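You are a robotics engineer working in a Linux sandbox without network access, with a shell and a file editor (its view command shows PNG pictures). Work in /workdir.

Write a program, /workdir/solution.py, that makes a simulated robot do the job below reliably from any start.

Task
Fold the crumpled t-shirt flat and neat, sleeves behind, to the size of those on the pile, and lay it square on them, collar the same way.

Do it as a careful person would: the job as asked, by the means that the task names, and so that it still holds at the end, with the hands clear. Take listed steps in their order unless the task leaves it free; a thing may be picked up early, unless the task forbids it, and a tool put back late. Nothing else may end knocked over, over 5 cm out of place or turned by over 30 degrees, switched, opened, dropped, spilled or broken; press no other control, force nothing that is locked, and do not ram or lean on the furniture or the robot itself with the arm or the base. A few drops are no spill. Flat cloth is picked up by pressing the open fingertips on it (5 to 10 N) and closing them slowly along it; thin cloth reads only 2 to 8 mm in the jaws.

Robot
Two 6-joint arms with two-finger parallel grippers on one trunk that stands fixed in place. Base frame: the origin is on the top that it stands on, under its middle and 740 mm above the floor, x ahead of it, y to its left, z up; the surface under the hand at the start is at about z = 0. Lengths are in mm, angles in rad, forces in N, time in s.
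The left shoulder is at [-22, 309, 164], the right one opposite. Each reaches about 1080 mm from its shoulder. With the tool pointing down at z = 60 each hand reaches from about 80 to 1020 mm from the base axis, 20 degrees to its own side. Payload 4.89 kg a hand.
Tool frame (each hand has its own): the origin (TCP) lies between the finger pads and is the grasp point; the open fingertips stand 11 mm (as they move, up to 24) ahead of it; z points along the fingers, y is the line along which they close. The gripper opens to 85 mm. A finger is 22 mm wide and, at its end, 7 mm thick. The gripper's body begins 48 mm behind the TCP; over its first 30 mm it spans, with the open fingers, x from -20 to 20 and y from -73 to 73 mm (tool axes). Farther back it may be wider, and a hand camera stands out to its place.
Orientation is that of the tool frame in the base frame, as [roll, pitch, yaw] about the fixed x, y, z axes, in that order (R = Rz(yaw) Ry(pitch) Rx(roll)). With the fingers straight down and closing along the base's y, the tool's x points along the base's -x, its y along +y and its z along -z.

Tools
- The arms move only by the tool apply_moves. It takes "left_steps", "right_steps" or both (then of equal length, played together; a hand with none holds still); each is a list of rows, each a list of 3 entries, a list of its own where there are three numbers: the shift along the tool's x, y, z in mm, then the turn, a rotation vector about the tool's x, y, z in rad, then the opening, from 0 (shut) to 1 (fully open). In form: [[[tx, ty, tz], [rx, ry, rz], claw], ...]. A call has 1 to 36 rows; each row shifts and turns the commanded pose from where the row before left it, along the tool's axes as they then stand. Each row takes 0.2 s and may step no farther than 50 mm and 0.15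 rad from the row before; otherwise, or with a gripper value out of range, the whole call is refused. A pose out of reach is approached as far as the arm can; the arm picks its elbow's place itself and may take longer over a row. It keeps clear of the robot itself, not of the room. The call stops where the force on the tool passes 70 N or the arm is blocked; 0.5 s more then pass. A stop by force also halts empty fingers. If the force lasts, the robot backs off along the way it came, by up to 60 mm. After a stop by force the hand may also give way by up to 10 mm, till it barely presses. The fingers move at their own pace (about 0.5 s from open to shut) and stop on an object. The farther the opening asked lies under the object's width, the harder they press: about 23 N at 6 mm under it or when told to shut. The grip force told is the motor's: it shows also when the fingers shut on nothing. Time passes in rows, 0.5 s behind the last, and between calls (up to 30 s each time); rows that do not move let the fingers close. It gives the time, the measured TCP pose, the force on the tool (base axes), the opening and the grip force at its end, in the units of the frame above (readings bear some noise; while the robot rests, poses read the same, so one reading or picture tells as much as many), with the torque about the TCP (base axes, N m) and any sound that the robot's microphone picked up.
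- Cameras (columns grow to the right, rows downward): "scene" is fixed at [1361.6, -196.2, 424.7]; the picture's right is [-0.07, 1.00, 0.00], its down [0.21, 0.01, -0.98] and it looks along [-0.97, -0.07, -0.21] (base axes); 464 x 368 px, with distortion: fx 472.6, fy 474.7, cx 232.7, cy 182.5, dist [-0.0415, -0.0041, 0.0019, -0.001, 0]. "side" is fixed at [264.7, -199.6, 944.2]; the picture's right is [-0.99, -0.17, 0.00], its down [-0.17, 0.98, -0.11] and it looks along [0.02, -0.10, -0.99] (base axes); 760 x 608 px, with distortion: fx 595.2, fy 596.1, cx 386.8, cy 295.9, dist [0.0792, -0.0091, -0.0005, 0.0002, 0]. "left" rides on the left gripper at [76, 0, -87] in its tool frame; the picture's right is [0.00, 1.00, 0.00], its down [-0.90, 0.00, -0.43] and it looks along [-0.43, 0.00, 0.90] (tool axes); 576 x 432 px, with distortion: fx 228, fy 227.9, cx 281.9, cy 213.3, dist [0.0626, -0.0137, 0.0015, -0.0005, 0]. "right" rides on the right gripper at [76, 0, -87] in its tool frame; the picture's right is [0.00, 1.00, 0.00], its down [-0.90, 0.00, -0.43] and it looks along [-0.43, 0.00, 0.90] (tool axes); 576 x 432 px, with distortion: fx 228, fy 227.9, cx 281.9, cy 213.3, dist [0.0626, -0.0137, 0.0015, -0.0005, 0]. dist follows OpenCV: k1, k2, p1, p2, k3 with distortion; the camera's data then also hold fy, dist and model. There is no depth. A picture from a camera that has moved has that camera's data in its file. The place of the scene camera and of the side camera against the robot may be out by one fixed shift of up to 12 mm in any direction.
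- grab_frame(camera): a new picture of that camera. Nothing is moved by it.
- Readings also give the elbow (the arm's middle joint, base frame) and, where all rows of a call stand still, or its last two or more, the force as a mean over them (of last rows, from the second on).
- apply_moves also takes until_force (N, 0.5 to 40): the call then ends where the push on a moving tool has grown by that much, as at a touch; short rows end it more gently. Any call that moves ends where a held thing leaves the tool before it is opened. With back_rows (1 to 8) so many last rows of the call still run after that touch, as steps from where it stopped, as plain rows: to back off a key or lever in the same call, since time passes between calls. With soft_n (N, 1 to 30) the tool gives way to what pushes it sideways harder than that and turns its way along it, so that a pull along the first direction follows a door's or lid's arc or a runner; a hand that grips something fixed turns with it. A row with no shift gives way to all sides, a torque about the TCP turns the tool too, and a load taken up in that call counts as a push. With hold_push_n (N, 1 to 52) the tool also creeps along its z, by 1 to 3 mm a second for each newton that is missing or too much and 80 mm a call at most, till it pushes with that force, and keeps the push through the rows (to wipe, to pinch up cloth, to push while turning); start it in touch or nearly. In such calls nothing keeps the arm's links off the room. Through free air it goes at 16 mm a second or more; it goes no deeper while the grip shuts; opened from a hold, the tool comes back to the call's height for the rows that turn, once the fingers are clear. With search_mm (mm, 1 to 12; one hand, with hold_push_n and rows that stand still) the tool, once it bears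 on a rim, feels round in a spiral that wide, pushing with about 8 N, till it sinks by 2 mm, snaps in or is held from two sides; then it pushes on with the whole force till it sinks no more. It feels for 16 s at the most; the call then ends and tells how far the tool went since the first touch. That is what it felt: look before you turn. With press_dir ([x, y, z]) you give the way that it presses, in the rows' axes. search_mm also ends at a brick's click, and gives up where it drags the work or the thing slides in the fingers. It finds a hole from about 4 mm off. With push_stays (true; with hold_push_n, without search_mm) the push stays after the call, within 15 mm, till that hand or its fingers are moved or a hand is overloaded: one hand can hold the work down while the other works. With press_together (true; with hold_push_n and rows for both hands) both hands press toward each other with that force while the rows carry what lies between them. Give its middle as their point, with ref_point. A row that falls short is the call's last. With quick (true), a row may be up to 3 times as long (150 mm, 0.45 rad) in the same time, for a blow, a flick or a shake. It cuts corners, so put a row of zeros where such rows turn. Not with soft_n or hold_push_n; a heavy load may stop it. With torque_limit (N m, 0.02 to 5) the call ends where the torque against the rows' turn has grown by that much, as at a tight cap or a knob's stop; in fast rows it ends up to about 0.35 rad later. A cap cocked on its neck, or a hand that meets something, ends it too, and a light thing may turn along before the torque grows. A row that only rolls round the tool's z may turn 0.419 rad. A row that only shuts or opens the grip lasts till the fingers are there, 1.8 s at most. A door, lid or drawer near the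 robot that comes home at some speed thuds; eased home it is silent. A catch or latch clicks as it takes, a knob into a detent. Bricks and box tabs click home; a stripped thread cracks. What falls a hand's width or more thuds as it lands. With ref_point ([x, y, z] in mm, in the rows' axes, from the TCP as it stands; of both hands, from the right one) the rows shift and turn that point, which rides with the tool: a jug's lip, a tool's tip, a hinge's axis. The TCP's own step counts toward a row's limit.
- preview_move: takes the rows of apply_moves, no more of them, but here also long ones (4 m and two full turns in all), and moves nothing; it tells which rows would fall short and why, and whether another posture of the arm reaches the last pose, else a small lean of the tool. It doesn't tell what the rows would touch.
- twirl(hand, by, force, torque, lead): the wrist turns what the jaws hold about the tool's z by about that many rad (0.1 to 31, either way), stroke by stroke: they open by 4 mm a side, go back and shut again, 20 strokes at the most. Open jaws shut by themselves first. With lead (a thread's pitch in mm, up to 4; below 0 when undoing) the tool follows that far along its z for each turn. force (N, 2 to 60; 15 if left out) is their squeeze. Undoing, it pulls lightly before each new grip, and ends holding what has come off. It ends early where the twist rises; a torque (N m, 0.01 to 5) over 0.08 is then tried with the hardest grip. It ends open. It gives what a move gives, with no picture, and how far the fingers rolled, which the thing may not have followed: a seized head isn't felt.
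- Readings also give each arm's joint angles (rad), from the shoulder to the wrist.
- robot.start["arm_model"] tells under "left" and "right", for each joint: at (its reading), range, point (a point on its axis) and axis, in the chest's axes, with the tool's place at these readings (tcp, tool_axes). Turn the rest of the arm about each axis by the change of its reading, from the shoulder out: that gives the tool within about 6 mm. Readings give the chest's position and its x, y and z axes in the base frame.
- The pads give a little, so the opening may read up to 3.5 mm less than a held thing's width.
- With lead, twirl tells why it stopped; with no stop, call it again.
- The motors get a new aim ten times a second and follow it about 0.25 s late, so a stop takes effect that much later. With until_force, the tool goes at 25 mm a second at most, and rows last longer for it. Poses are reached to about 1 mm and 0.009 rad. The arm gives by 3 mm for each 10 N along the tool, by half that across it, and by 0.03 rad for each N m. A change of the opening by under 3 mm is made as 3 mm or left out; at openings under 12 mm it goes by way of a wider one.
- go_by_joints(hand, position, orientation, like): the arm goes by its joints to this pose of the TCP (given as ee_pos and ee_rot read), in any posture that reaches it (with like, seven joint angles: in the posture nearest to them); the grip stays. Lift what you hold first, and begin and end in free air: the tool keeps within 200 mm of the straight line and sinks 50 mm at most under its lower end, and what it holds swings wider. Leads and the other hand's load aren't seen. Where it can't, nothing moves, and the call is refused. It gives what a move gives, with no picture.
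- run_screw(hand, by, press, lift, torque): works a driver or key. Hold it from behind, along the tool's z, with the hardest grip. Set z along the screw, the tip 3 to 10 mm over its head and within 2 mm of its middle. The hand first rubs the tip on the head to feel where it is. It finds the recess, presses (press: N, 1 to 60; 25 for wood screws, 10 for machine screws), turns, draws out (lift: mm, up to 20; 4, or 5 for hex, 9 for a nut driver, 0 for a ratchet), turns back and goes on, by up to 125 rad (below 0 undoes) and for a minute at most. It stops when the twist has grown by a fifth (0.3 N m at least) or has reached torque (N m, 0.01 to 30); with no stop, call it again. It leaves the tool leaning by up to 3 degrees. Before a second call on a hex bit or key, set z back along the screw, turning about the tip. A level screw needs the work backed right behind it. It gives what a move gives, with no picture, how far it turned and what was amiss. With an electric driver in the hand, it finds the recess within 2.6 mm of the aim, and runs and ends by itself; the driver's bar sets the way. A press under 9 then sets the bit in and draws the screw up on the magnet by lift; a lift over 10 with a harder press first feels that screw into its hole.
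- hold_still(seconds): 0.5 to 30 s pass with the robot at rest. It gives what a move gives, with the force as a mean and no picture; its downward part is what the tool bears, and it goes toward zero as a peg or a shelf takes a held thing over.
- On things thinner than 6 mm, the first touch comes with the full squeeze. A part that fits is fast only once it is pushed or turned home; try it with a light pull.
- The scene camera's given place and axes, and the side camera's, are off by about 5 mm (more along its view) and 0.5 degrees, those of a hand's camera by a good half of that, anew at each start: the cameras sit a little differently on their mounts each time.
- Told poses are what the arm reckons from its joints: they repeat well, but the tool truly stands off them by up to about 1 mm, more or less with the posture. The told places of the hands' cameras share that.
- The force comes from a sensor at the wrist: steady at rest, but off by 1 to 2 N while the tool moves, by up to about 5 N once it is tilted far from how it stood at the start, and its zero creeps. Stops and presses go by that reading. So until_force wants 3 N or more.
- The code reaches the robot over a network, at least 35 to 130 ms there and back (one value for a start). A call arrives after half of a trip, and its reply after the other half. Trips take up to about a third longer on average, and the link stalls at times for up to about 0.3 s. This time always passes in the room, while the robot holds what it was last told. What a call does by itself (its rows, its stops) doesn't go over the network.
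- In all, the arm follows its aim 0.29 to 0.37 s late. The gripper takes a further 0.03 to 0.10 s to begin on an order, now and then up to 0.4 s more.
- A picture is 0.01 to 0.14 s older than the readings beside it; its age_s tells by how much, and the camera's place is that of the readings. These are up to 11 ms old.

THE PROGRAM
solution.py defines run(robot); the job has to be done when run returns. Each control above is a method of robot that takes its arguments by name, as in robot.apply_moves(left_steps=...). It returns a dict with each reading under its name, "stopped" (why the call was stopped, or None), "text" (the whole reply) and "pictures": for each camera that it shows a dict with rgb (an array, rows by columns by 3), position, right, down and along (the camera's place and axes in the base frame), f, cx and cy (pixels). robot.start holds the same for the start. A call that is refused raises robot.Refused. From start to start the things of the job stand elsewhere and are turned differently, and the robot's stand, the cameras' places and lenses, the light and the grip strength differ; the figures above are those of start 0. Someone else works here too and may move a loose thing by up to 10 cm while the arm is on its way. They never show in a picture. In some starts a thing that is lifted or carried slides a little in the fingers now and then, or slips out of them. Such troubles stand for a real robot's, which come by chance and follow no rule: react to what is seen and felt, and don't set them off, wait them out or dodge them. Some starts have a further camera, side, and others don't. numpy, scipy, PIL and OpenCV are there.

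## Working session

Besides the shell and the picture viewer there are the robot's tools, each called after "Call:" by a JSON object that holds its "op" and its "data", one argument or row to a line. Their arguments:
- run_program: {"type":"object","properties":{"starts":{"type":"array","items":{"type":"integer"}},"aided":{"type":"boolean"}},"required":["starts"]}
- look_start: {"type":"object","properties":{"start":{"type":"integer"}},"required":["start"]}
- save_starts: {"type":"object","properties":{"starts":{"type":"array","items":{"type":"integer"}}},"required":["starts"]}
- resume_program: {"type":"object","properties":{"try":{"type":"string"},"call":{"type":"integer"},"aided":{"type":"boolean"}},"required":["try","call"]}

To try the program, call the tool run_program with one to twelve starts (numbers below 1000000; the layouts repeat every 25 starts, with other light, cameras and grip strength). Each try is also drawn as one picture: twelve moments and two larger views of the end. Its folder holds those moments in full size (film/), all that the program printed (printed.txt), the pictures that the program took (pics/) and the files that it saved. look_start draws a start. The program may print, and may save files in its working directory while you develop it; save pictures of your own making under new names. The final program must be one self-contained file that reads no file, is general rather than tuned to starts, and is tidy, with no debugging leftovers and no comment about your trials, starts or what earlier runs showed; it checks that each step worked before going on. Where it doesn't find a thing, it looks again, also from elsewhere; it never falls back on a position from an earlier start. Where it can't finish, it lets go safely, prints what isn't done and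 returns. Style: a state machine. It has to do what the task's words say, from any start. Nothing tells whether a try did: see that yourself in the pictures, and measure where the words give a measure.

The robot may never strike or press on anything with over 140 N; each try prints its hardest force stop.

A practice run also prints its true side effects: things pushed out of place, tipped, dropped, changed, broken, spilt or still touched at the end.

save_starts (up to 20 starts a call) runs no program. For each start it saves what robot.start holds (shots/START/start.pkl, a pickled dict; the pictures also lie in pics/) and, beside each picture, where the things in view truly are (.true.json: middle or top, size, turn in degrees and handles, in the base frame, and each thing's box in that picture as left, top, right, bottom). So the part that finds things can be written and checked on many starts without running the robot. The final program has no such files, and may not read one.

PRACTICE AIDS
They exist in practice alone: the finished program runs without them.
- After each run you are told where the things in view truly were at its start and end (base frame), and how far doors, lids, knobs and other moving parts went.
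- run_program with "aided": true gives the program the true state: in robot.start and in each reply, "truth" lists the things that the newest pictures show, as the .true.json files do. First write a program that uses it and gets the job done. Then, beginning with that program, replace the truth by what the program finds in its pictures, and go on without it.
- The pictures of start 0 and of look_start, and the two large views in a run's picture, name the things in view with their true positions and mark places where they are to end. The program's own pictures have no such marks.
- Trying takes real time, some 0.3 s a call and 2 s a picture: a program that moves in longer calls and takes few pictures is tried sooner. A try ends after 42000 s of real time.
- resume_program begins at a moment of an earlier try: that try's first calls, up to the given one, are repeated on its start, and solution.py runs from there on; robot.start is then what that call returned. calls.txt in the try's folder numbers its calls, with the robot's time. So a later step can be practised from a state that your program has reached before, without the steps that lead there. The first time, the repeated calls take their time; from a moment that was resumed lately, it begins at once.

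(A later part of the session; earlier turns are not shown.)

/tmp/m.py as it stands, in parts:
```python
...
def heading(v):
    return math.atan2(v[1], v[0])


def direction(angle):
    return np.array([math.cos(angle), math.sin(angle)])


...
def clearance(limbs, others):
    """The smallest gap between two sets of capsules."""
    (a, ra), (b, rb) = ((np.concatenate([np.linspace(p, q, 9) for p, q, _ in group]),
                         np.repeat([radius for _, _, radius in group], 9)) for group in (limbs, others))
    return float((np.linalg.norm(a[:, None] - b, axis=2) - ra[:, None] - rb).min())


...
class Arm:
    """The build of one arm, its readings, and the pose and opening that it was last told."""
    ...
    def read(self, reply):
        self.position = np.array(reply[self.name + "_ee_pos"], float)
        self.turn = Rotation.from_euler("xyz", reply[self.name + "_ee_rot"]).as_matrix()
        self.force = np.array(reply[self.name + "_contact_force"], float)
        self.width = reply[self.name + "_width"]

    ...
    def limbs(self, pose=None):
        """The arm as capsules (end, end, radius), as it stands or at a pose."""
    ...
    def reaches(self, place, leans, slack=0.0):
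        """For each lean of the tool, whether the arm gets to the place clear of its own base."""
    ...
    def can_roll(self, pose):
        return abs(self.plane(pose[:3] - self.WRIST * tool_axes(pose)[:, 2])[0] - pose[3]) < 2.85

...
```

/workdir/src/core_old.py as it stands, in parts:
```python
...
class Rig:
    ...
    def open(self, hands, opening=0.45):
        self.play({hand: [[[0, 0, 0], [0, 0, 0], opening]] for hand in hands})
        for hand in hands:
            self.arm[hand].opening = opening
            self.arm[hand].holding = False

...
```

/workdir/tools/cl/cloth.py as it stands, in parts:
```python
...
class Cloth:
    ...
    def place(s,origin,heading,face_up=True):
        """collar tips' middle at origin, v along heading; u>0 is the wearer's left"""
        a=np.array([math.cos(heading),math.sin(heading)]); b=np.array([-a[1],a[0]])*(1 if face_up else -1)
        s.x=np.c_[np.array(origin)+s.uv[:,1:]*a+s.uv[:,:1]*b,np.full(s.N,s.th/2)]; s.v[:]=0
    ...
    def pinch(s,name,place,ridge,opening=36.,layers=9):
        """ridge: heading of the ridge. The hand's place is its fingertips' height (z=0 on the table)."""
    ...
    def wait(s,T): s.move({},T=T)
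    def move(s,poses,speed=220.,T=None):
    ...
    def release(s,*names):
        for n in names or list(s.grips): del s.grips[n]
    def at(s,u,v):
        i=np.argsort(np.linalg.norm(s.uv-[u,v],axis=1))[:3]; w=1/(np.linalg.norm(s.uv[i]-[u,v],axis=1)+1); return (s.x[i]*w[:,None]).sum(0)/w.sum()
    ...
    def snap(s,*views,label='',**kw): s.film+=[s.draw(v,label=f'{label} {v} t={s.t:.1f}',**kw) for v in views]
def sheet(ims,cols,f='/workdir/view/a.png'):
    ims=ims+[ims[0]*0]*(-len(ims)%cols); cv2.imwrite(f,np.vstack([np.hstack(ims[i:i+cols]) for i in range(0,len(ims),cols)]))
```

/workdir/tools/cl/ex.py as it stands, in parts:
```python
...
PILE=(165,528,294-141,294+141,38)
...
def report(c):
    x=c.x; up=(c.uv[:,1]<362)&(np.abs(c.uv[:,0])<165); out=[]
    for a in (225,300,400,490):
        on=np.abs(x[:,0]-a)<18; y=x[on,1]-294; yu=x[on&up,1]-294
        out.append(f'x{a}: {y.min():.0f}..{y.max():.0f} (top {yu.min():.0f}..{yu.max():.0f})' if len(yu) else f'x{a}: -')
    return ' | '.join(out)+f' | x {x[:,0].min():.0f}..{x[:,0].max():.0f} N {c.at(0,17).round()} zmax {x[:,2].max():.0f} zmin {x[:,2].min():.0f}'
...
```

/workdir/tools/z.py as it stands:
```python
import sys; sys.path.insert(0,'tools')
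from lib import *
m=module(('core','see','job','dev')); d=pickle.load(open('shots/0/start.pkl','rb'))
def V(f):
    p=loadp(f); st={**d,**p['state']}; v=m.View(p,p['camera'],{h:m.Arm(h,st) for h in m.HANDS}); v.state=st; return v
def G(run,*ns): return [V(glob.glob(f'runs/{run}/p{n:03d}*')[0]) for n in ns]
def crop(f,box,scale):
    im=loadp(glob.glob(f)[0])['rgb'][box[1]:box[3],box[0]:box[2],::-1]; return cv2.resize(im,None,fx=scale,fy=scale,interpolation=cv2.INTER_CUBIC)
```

View /workdir/view/a.png

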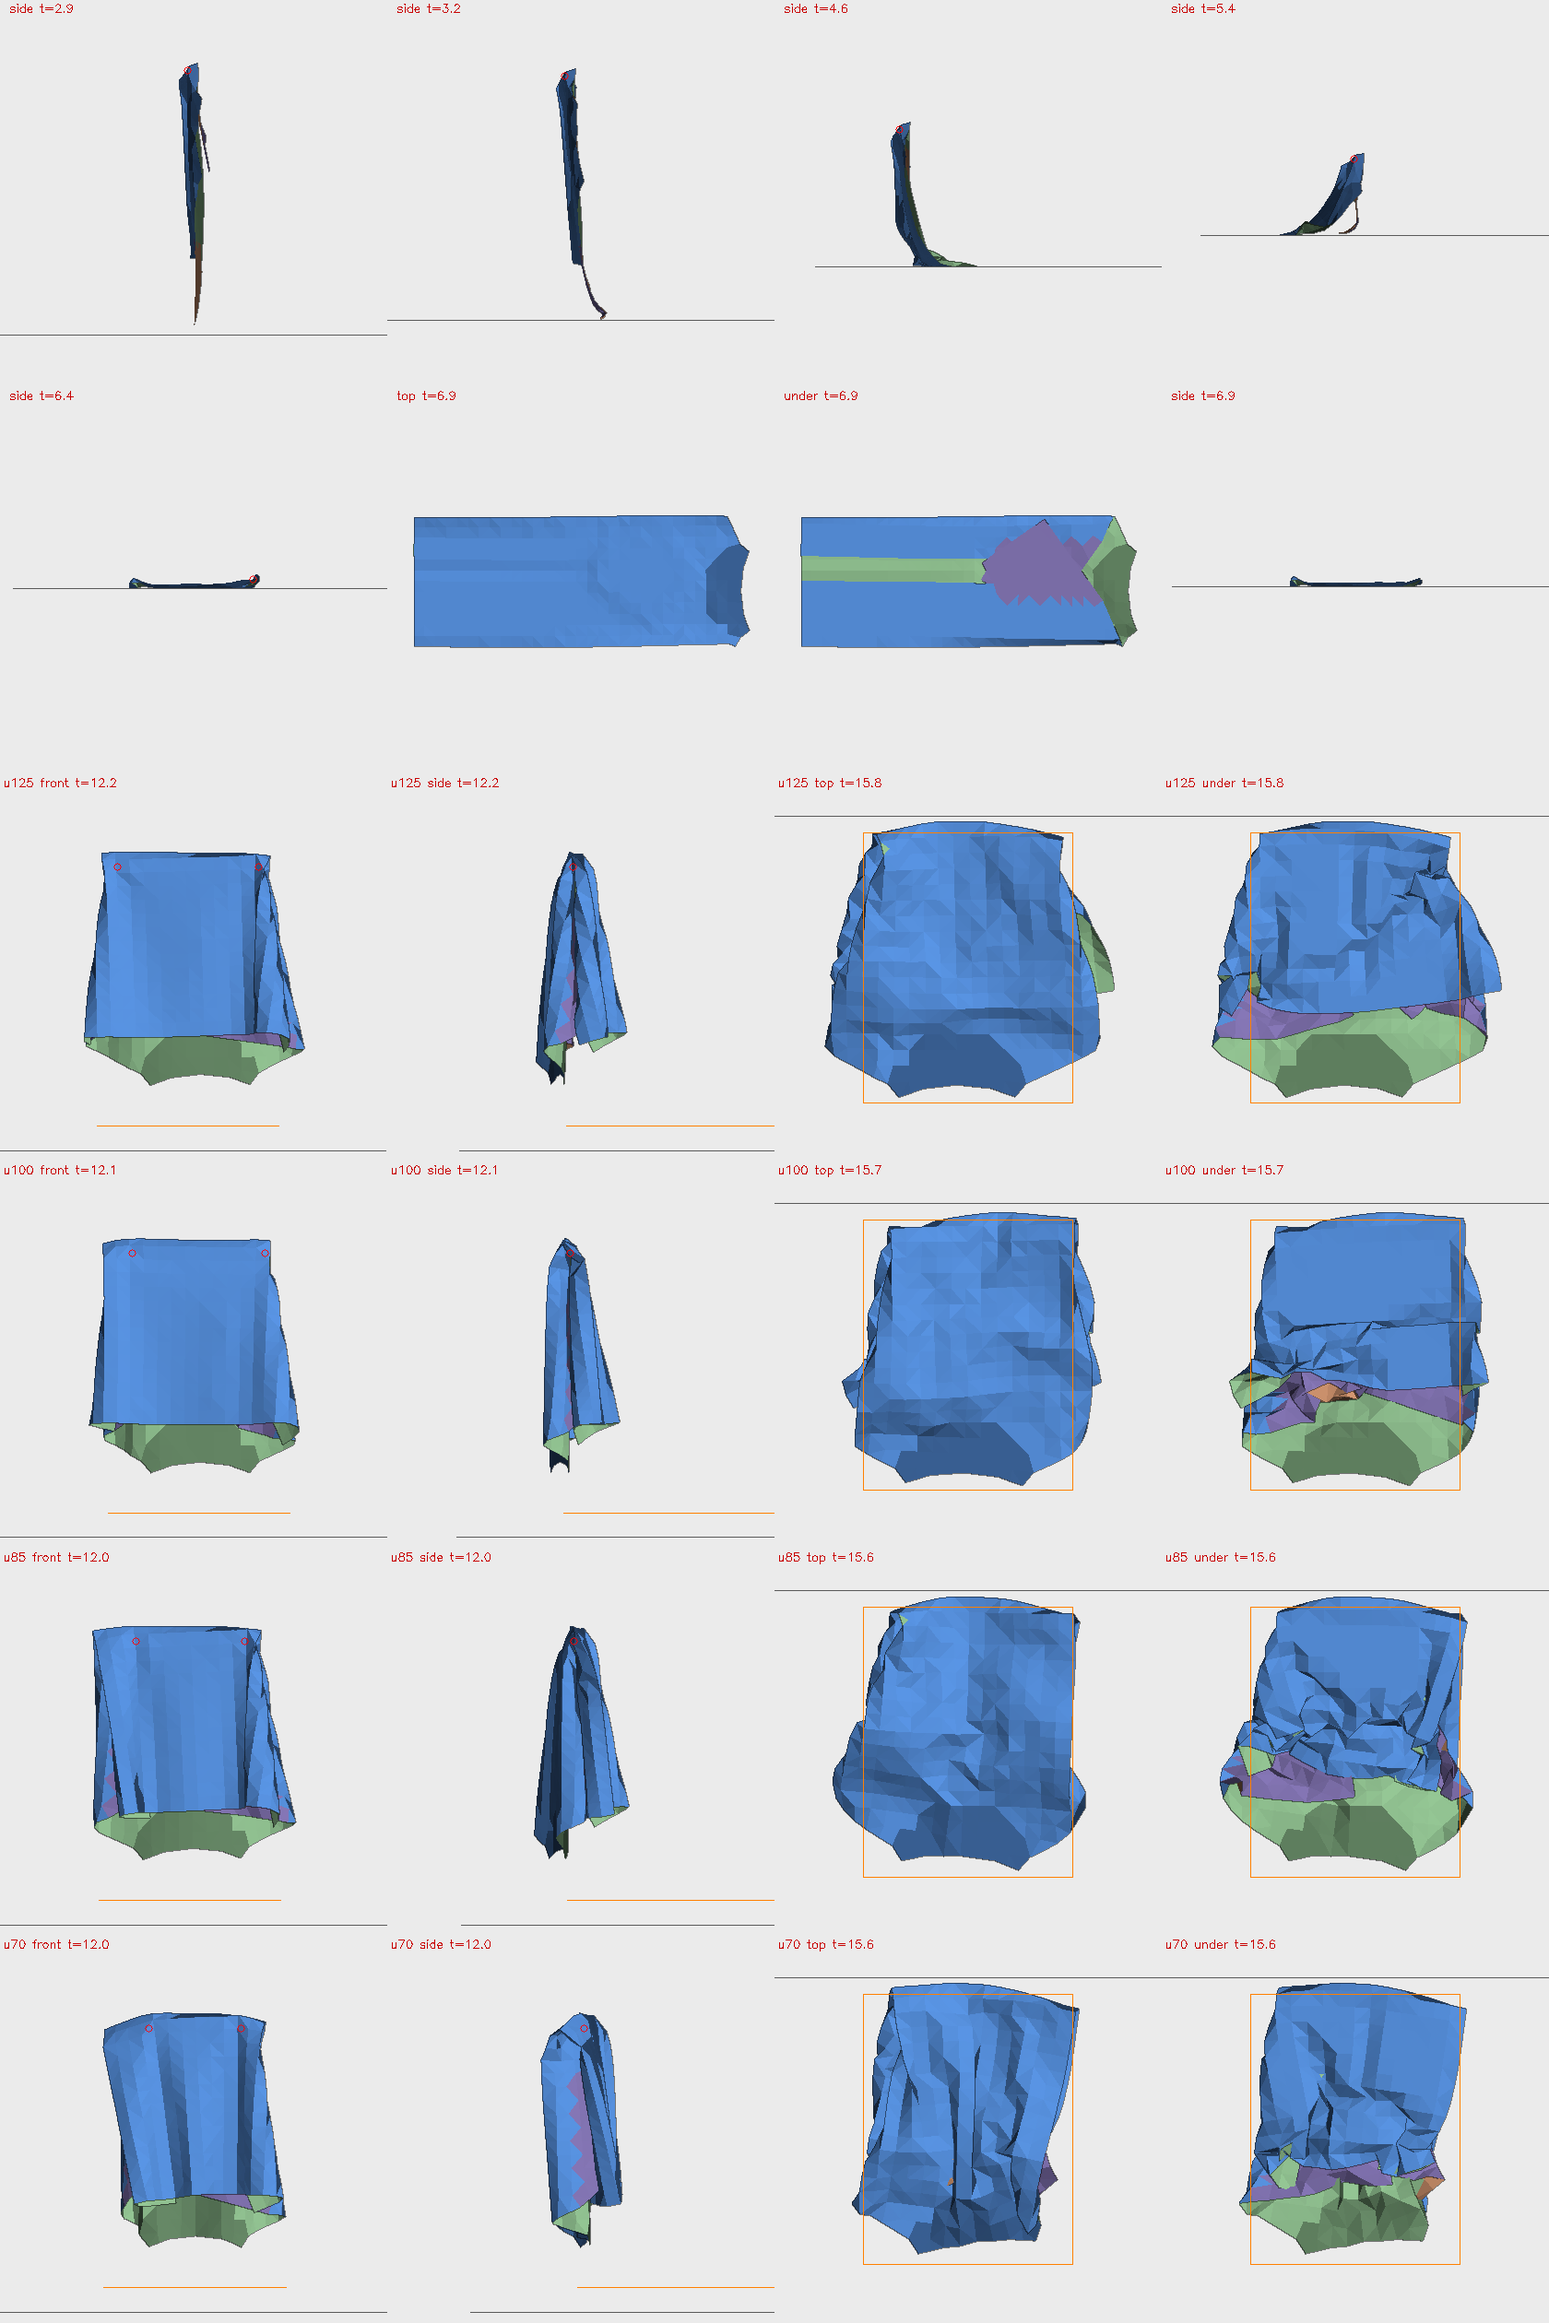

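```bash
cd /workdir/tools/cl && cat >> ex.py <<'E'
def crosslay(c,u=215,v=362,opening=40,snap=True,path=((635,430),(615,40),(260,22),(185,14))):
    """face up, hem toward -x; hang by the cross fold, drag in over the edge"""
    a,b=c.at(-u,v),c.at(u,v); c.pinch('L',a,Q,opening); c.pinch('R',b,Q,opening); c.wait(0.7)
    yl,yr=a[1]+4,b[1]-4
    mv=lambda x,z,sp=260: c.move({'L':(x,yl,z),'R':(x,yr,z)},sp)
    mv(a[0]+100,300,350); mv(*path[0],350); c.edge=550; c.wait(0.5)
    if snap: c.snap('front','side')
    for x,z in path[1:]: mv(x,z)
    c.release(); c.wait(0.5)
    if snap: c.snap('top','under')
def jlay(c,u=-143,v1=85,v2=341,opening=56,path=((190,540),(230,500),(470,310),(330,190),(172,62)),xs=None,snap=True,label=''):
    a,b=c.at(u,v1),c.at(u,v2); b[1]=a[1]; t0=math.atan2(*(a-b)[1::-1]); print(c.pinch('L',a,t0,opening),c.pinch('R',b,t0,opening)); c.wait(0.7)
    hs=np.linalg.norm((a-b)[:2])/2+3; m=(a+b)/2; xm=165+(v1+v2)/2
    def mv(x,y,z,t,sp=220):
        d=np.array([math.cos(t),math.sin(t)])*hs; c.move({'L':(x+d[0],y+d[1],z,t),'R':(x-d[0],y-d[1],z,t)},sp)
    mv(m[0],m[1]-100,300,t0,350); mv(m[0],m[1]-50,580,t0,350)
    for k in range(1,7): mv(m[0]+(xm-m[0])*k/6,m[1]-50+(path[0][0]-m[1]+50)*k/6,580,t0+(math.pi-t0)*k/6,250)
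    c.wait(0.7)
    if snap: c.snap('side',label=label,span=700)
    for k,(y,z) in enumerate(path):
        mv(xm,y,z,math.pi,190)
        if snap and k in(2,3): c.snap('front',label=label,span=700)
    c.release(); c.wait(0.6)
    if snap: c.snap('top','under','front',label=label,span=520,centre=(346,294,40))
E
cat > j1.py <<'E'
from ex import *
c=Cloth(); c.edge=2000; c.place((790,-110),math.pi); crosslay(c); print(c.x.min(0),c.x.max(0),c.at(-143,660),c.at(0,0)); c.boxes=[PILE]
pickle.dump(c,open('/tmp/dbl.pkl','wb')); film=c.film; c.film=[]
jlay(c); print(report(c)); sheet(film+c.film,4)
E
time python j1.py
```

```text
[ 159.4625601  -468.92428346    1.85974677] [522.14607617 185.18008094  32.95666248] [452.65748001  34.5462042    1.98116095] [ 506.35602074 -108.9596814     1.99031415]
[[-161.0, 85.0], [-129.0, 85.0], [-150.0, 639.0]] [[-150.0, 341.0], [-150.0, 383.0]]
x225: -151..125 (top -148..125) | x300: -148..126 (top -148..126) | x400: -148..127 (top -148..127) | x490: -145..119 (top -145..119) | x 168..530 N [184. 295.  40.] zmax 95 zmin 29
real	0m35.148s
user	0m34.308s
sys	0m0.332s
```

View /workdir/view/a.png

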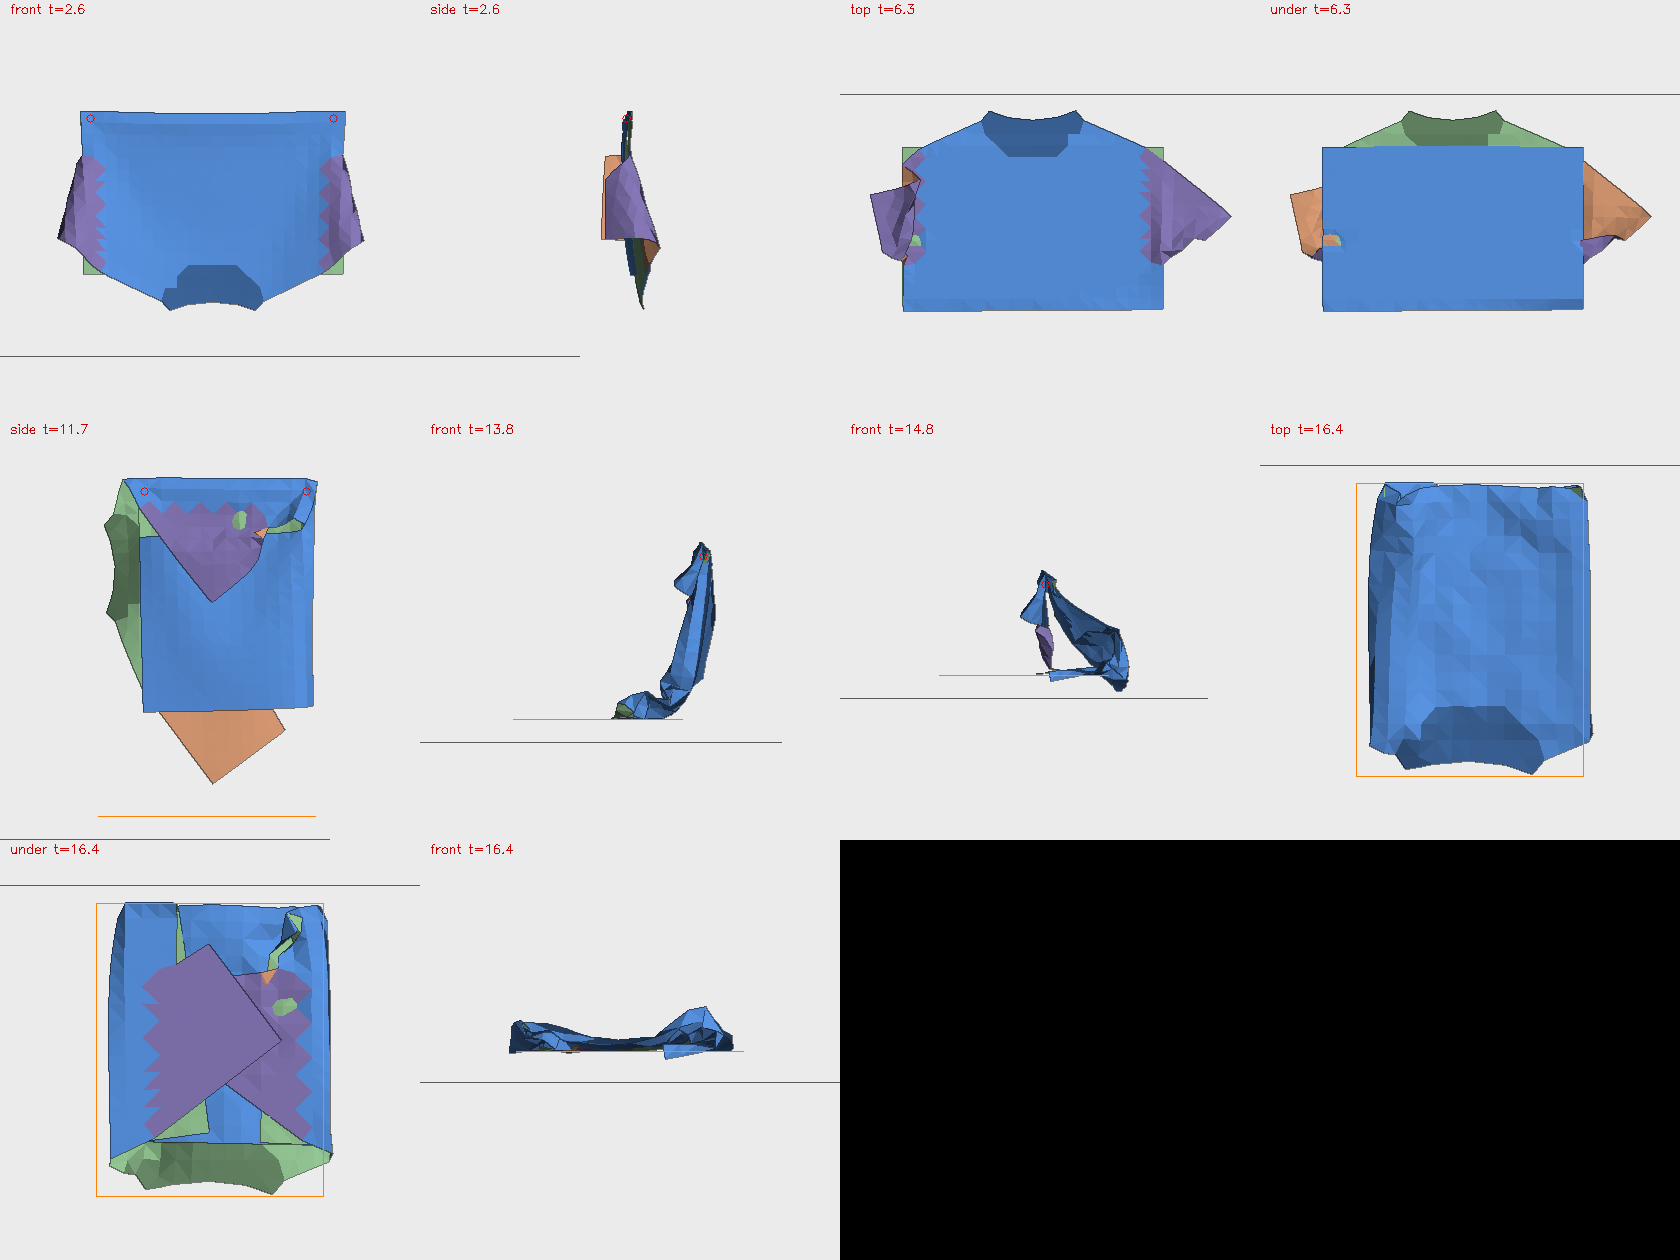

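```bash
cd /workdir; cat > /tmp/a.py <<'E'
exec(open('tools/z.py').read())
import math
L,R=(m.Arm(h,d) for h in m.HANDS)
def cloth(y,z,ybase):
    # capsules: hanging collar edge
    return [(np.array([200.,y,z-40]),np.array([165.,y,z-110]),6),(np.array([165.,y,z-110]),np.array([165.,y,max(z-260,60)]),6),(np.array([200.,y,max(z-320,50)]),np.array([230.,y,max(z-400,50)]),6)]
leans=[(x,y) for x in np.arange(-1.2,0.81,0.2) for y in np.arange(-1.0,1.41,0.2) if math.hypot(x,y)<1.42]
for y,z in ((190,566),(230,526),(350,430),(430,360),(470,336),(330,216),(172,88)):
    ls=[(l,L.limbs(np.r_[250,y,z,0,l])) for l in leans if L.reaches([250,y,z],np.array(l))]
    rs=[(l,R.limbs(np.r_[506,y,z,math.pi,l])) for l in leans if R.reaches([506,y,z],np.array(l))]
    ls=[(l,b,m.clearance(b[:6],cloth(y,z,0))) for l,b in ls]
    ls=sorted(ls,key=lambda e:2*abs(e[0][0])+abs(e[0][1]))[:40]; rs=sorted(rs,key=lambda e:2*abs(e[0][0])+abs(e[0][1]))[:8]
    res=[(2*abs(a[0])+abs(a[1])+2*abs(b[0])+abs(b[1]),np.round(a,1).tolist(),np.round(b,1).tolist(),round(m.clearance(la,lb)),round(c)) for a,la,c in ls for b,lb in rs]
    res=[r for r in sorted(res) if r[3]>15]
    print(y,z,len(rs)); [print('   ',r[1:]) for r in res[:3]+[r for r in res if r[4]>15][:3]]
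def show(name,pl,pr,yl,yr,al=None,ar=None):
    a,b=L.at(pl,yl,al),R.at(pr,yr,ar); print(name,a[4:].round(2),b[4:].round(2),round(m.clearance(L.limbs(a),R.limbs(b))),L.can_roll(a),R.can_roll(b))
Q=math.pi/2
show('G A',[440,33,30],[185,33,30],-2*Q,0,(1,0),(1,0))
show('G B',[250,-253,30],[505,-253,30],0,2*Q,(1,0),(1,0))
show('waist',[428,105,30],[428,-325,30],-Q,-Q,(0,1),(0,1))
show('hem end',[150,110,37],[150,-330,37],-Q,-Q,(1,0),(1,0))
for yl in (-0.57-2*Q,-0.57):
  for yr in (-0.57,-0.57+2*Q): show(f'swap {yl:.1f} {yr:.1f}',[530,-330,30],[172,-100,30],yl,yr,m.direction(yl),m.direction(yr))
E
python /tmp/a.py
```

```text
190 566 8
    ([-0.0, -0.0], [-0.0, 0.6], 141, 162)
    ([-0.0, 0.2], [-0.0, 0.6], 129, 175)
    ([-0.0, -0.2], [-0.0, 0.6], 141, 134)
    ([-0.0, -0.0], [-0.0, 0.6], 141, 162)
    ([-0.0, 0.2], [-0.0, 0.6], 129, 175)
    ([-0.0, -0.2], [-0.0, 0.6], 141, 134)
230 526 8
    ([-0.0, 0.2], [-0.0, 0.6], 135, 130)
    ([-0.0, 0.2], [-0.0, 0.8], 141, 130)
    ([-0.0, 0.4], [-0.0, 0.6], 108, 144)
    ([-0.0, 0.2], [-0.0, 0.6], 135, 130)
    ([-0.0, 0.2], [-0.0, 0.8], 141, 130)
    ([-0.0, 0.4], [-0.0, 0.6], 108, 144)
350 430 8
    ([-0.4, -0.0], [-0.0, 0.8], 114, 13)
    ([-0.4, -0.0], [0.2, 0.6], 74, 13)
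    ([-0.4, 0.2], [-0.0, 0.8], 100, 27)
    ([-0.4, 0.2], [-0.0, 0.8], 100, 27)
    ([-0.4, 0.2], [0.2, 0.6], 40, 27)
    ([-0.0, 1.2], [-0.0, 0.8], 80, 42)
430 360 8
    ([-0.4, -0.0], [-0.0, 0.8], 114, 22)
    ([-0.0, -0.8], [-0.0, 0.8], 106, -35)
    ([-0.4, -0.2], [-0.0, 0.8], 120, 15)
    ([-0.4, -0.0], [-0.0, 0.8], 114, 22)
    ([-0.4, -0.0], [-0.0, 1.0], 119, 22)
    ([-0.4, -0.0], [0.2, 0.8], 98, 22)
470 336 8
    ([-0.4, -0.0], [-0.0, 1.0], 119, 32)
    ([-0.2, -0.4], [-0.0, 1.0], 104, 22)
    ([-0.0, -0.8], [-0.0, 1.0], 139, 0)
    ([-0.4, -0.0], [-0.0, 1.0], 119, 32)
    ([-0.2, -0.4], [-0.0, 1.0], 104, 22)
    ([-0.4, -0.0], [0.2, 0.8], 98, 32)
330 216 8
    ([-0.2, 0.6], [-0.0, 0.2], 24, 54)
    ([-0.0, 1.0], [-0.0, 0.2], 80, 54)
    ([-0.0, 1.0], [0.2, -0.0], 25, 54)
    ([-0.2, 0.6], [-0.0, 0.2], 24, 54)
    ([-0.0, 1.0], [-0.0, 0.2], 80, 54)
    ([-0.0, 1.0], [0.2, -0.0], 25, 54)
172 88 8
    ([-0.0, -0.0], [-0.0, -0.0], 82, 158)
    ([-0.0, -0.0], [-0.0, 0.2], 102, 158)
    ([-0.0, 0.2], [-0.0, -0.0], 67, 177)
    ([-0.0, -0.0], [-0.0, -0.0], 82, 158)
    ([-0.0, -0.0], [-0.0, 0.2], 102, 158)
    ([-0.0, 0.2], [-0.0, -0.0], 67, 177)
G A [0. 0.] [0. 0.] 61 True True
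G B [0. 0.] [0. 0.] 32 True False
waist [0. 0.] [0. 0.] 268 True True
hem end [0. 0.] [-0.84  0.  ] 255 True True
swap -3.7 -0.6 [0. 0.] [0. 0.] 7 False True
swap -3.7 2.6 [0. 0.] [0. 0.] 7 False True
swap -0.6 -0.6 [0. 0.] [0. 0.] 7 True True
swap -0.6 2.6 [0. 0.] [0. 0.] 7 True True
```

```bash
cd /workdir; cat > /tmp/a.py <<'E'
exec(open('tools/z.py').read())
import math
L,R=(m.Arm(h,d) for h in m.HANDS)
Q=math.pi/2
def pair(a,b):
    la,lb=L.limbs(a),R.limbs(b); r=min((m.clearance([p],[q]),i,j) for i,p in enumerate(la) for j,q in enumerate(lb)); return round(r[0]),r[1:]
for near,far in (((172,-100),(530,-330)),((150,-130),(525,-330)),((120,-170),(525,-310)),((100,-200),(525,-290)),((110,-120),(525,-235)),((100,-150),(525,-240)),((150,0),(525,-200))):
    h=m.heading(np.subtract(far,near)); out=[]
    for lr in (0,0.3,-0.3):
        a=L.at([*far,30],h,m.direction(h)); b=R.at([*near,30],h,m.direction(h),prefer=lr*m.direction(h)); out.append((b[4:].round(2).tolist(),pair(a,b)))
    print(near,far,round(math.degrees(h)),a[4:].round(2),out)
E
python /tmp/a.py
```

```text
(172, -100) (530, -330) -33 [0. 0.] [([0.0, -0.0], (7, (3, 7))), ([0.25, -0.16], (5, (3, 7))), ([-0.25, 0.16], (57, (3, 7)))]
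(150, -130) (525, -330) -28 [0. 0.] [([0.0, -0.0], (41, (3, 7))), ([0.26, -0.14], (45, (3, 7))), ([-0.26, 0.14], (78, (3, 7)))]
(120, -170) (525, -310) -19 [0. 0.] [([0.12, -0.12], (88, (3, 7))), ([0.4, -0.12], (136, (3, 7))), ([-0.36, 0.04], (110, (3, 7)))]
(100, -200) (525, -290) -12 [0. 0.] [([0.72, -0.16], (244, (3, 6))), ([0.72, -0.16], (244, (3, 6))), ([-0.8, 0.16], (65, (6, 7)))]
(110, -120) (525, -235) -15 [0. 0.] [([0.0, -0.0], (121, (3, 7))), ([0.29, -0.08], (144, (3, 7))), ([-0.29, 0.08], (135, (3, 7)))]
(100, -150) (525, -240) -12 [0. 0.] [([0.04, -0.04], (139, (3, 7))), ([0.29, -0.06], (170, (3, 7))), ([-0.28, 0.04], (146, (3, 7)))]
(150, 0) (525, -200) -28 [0. 0.] [([0.0, -0.0], (58, (3, 7))), ([0.26, -0.14], (49, (2, 7))), ([-0.26, 0.14], (90, (3, 7)))]
```

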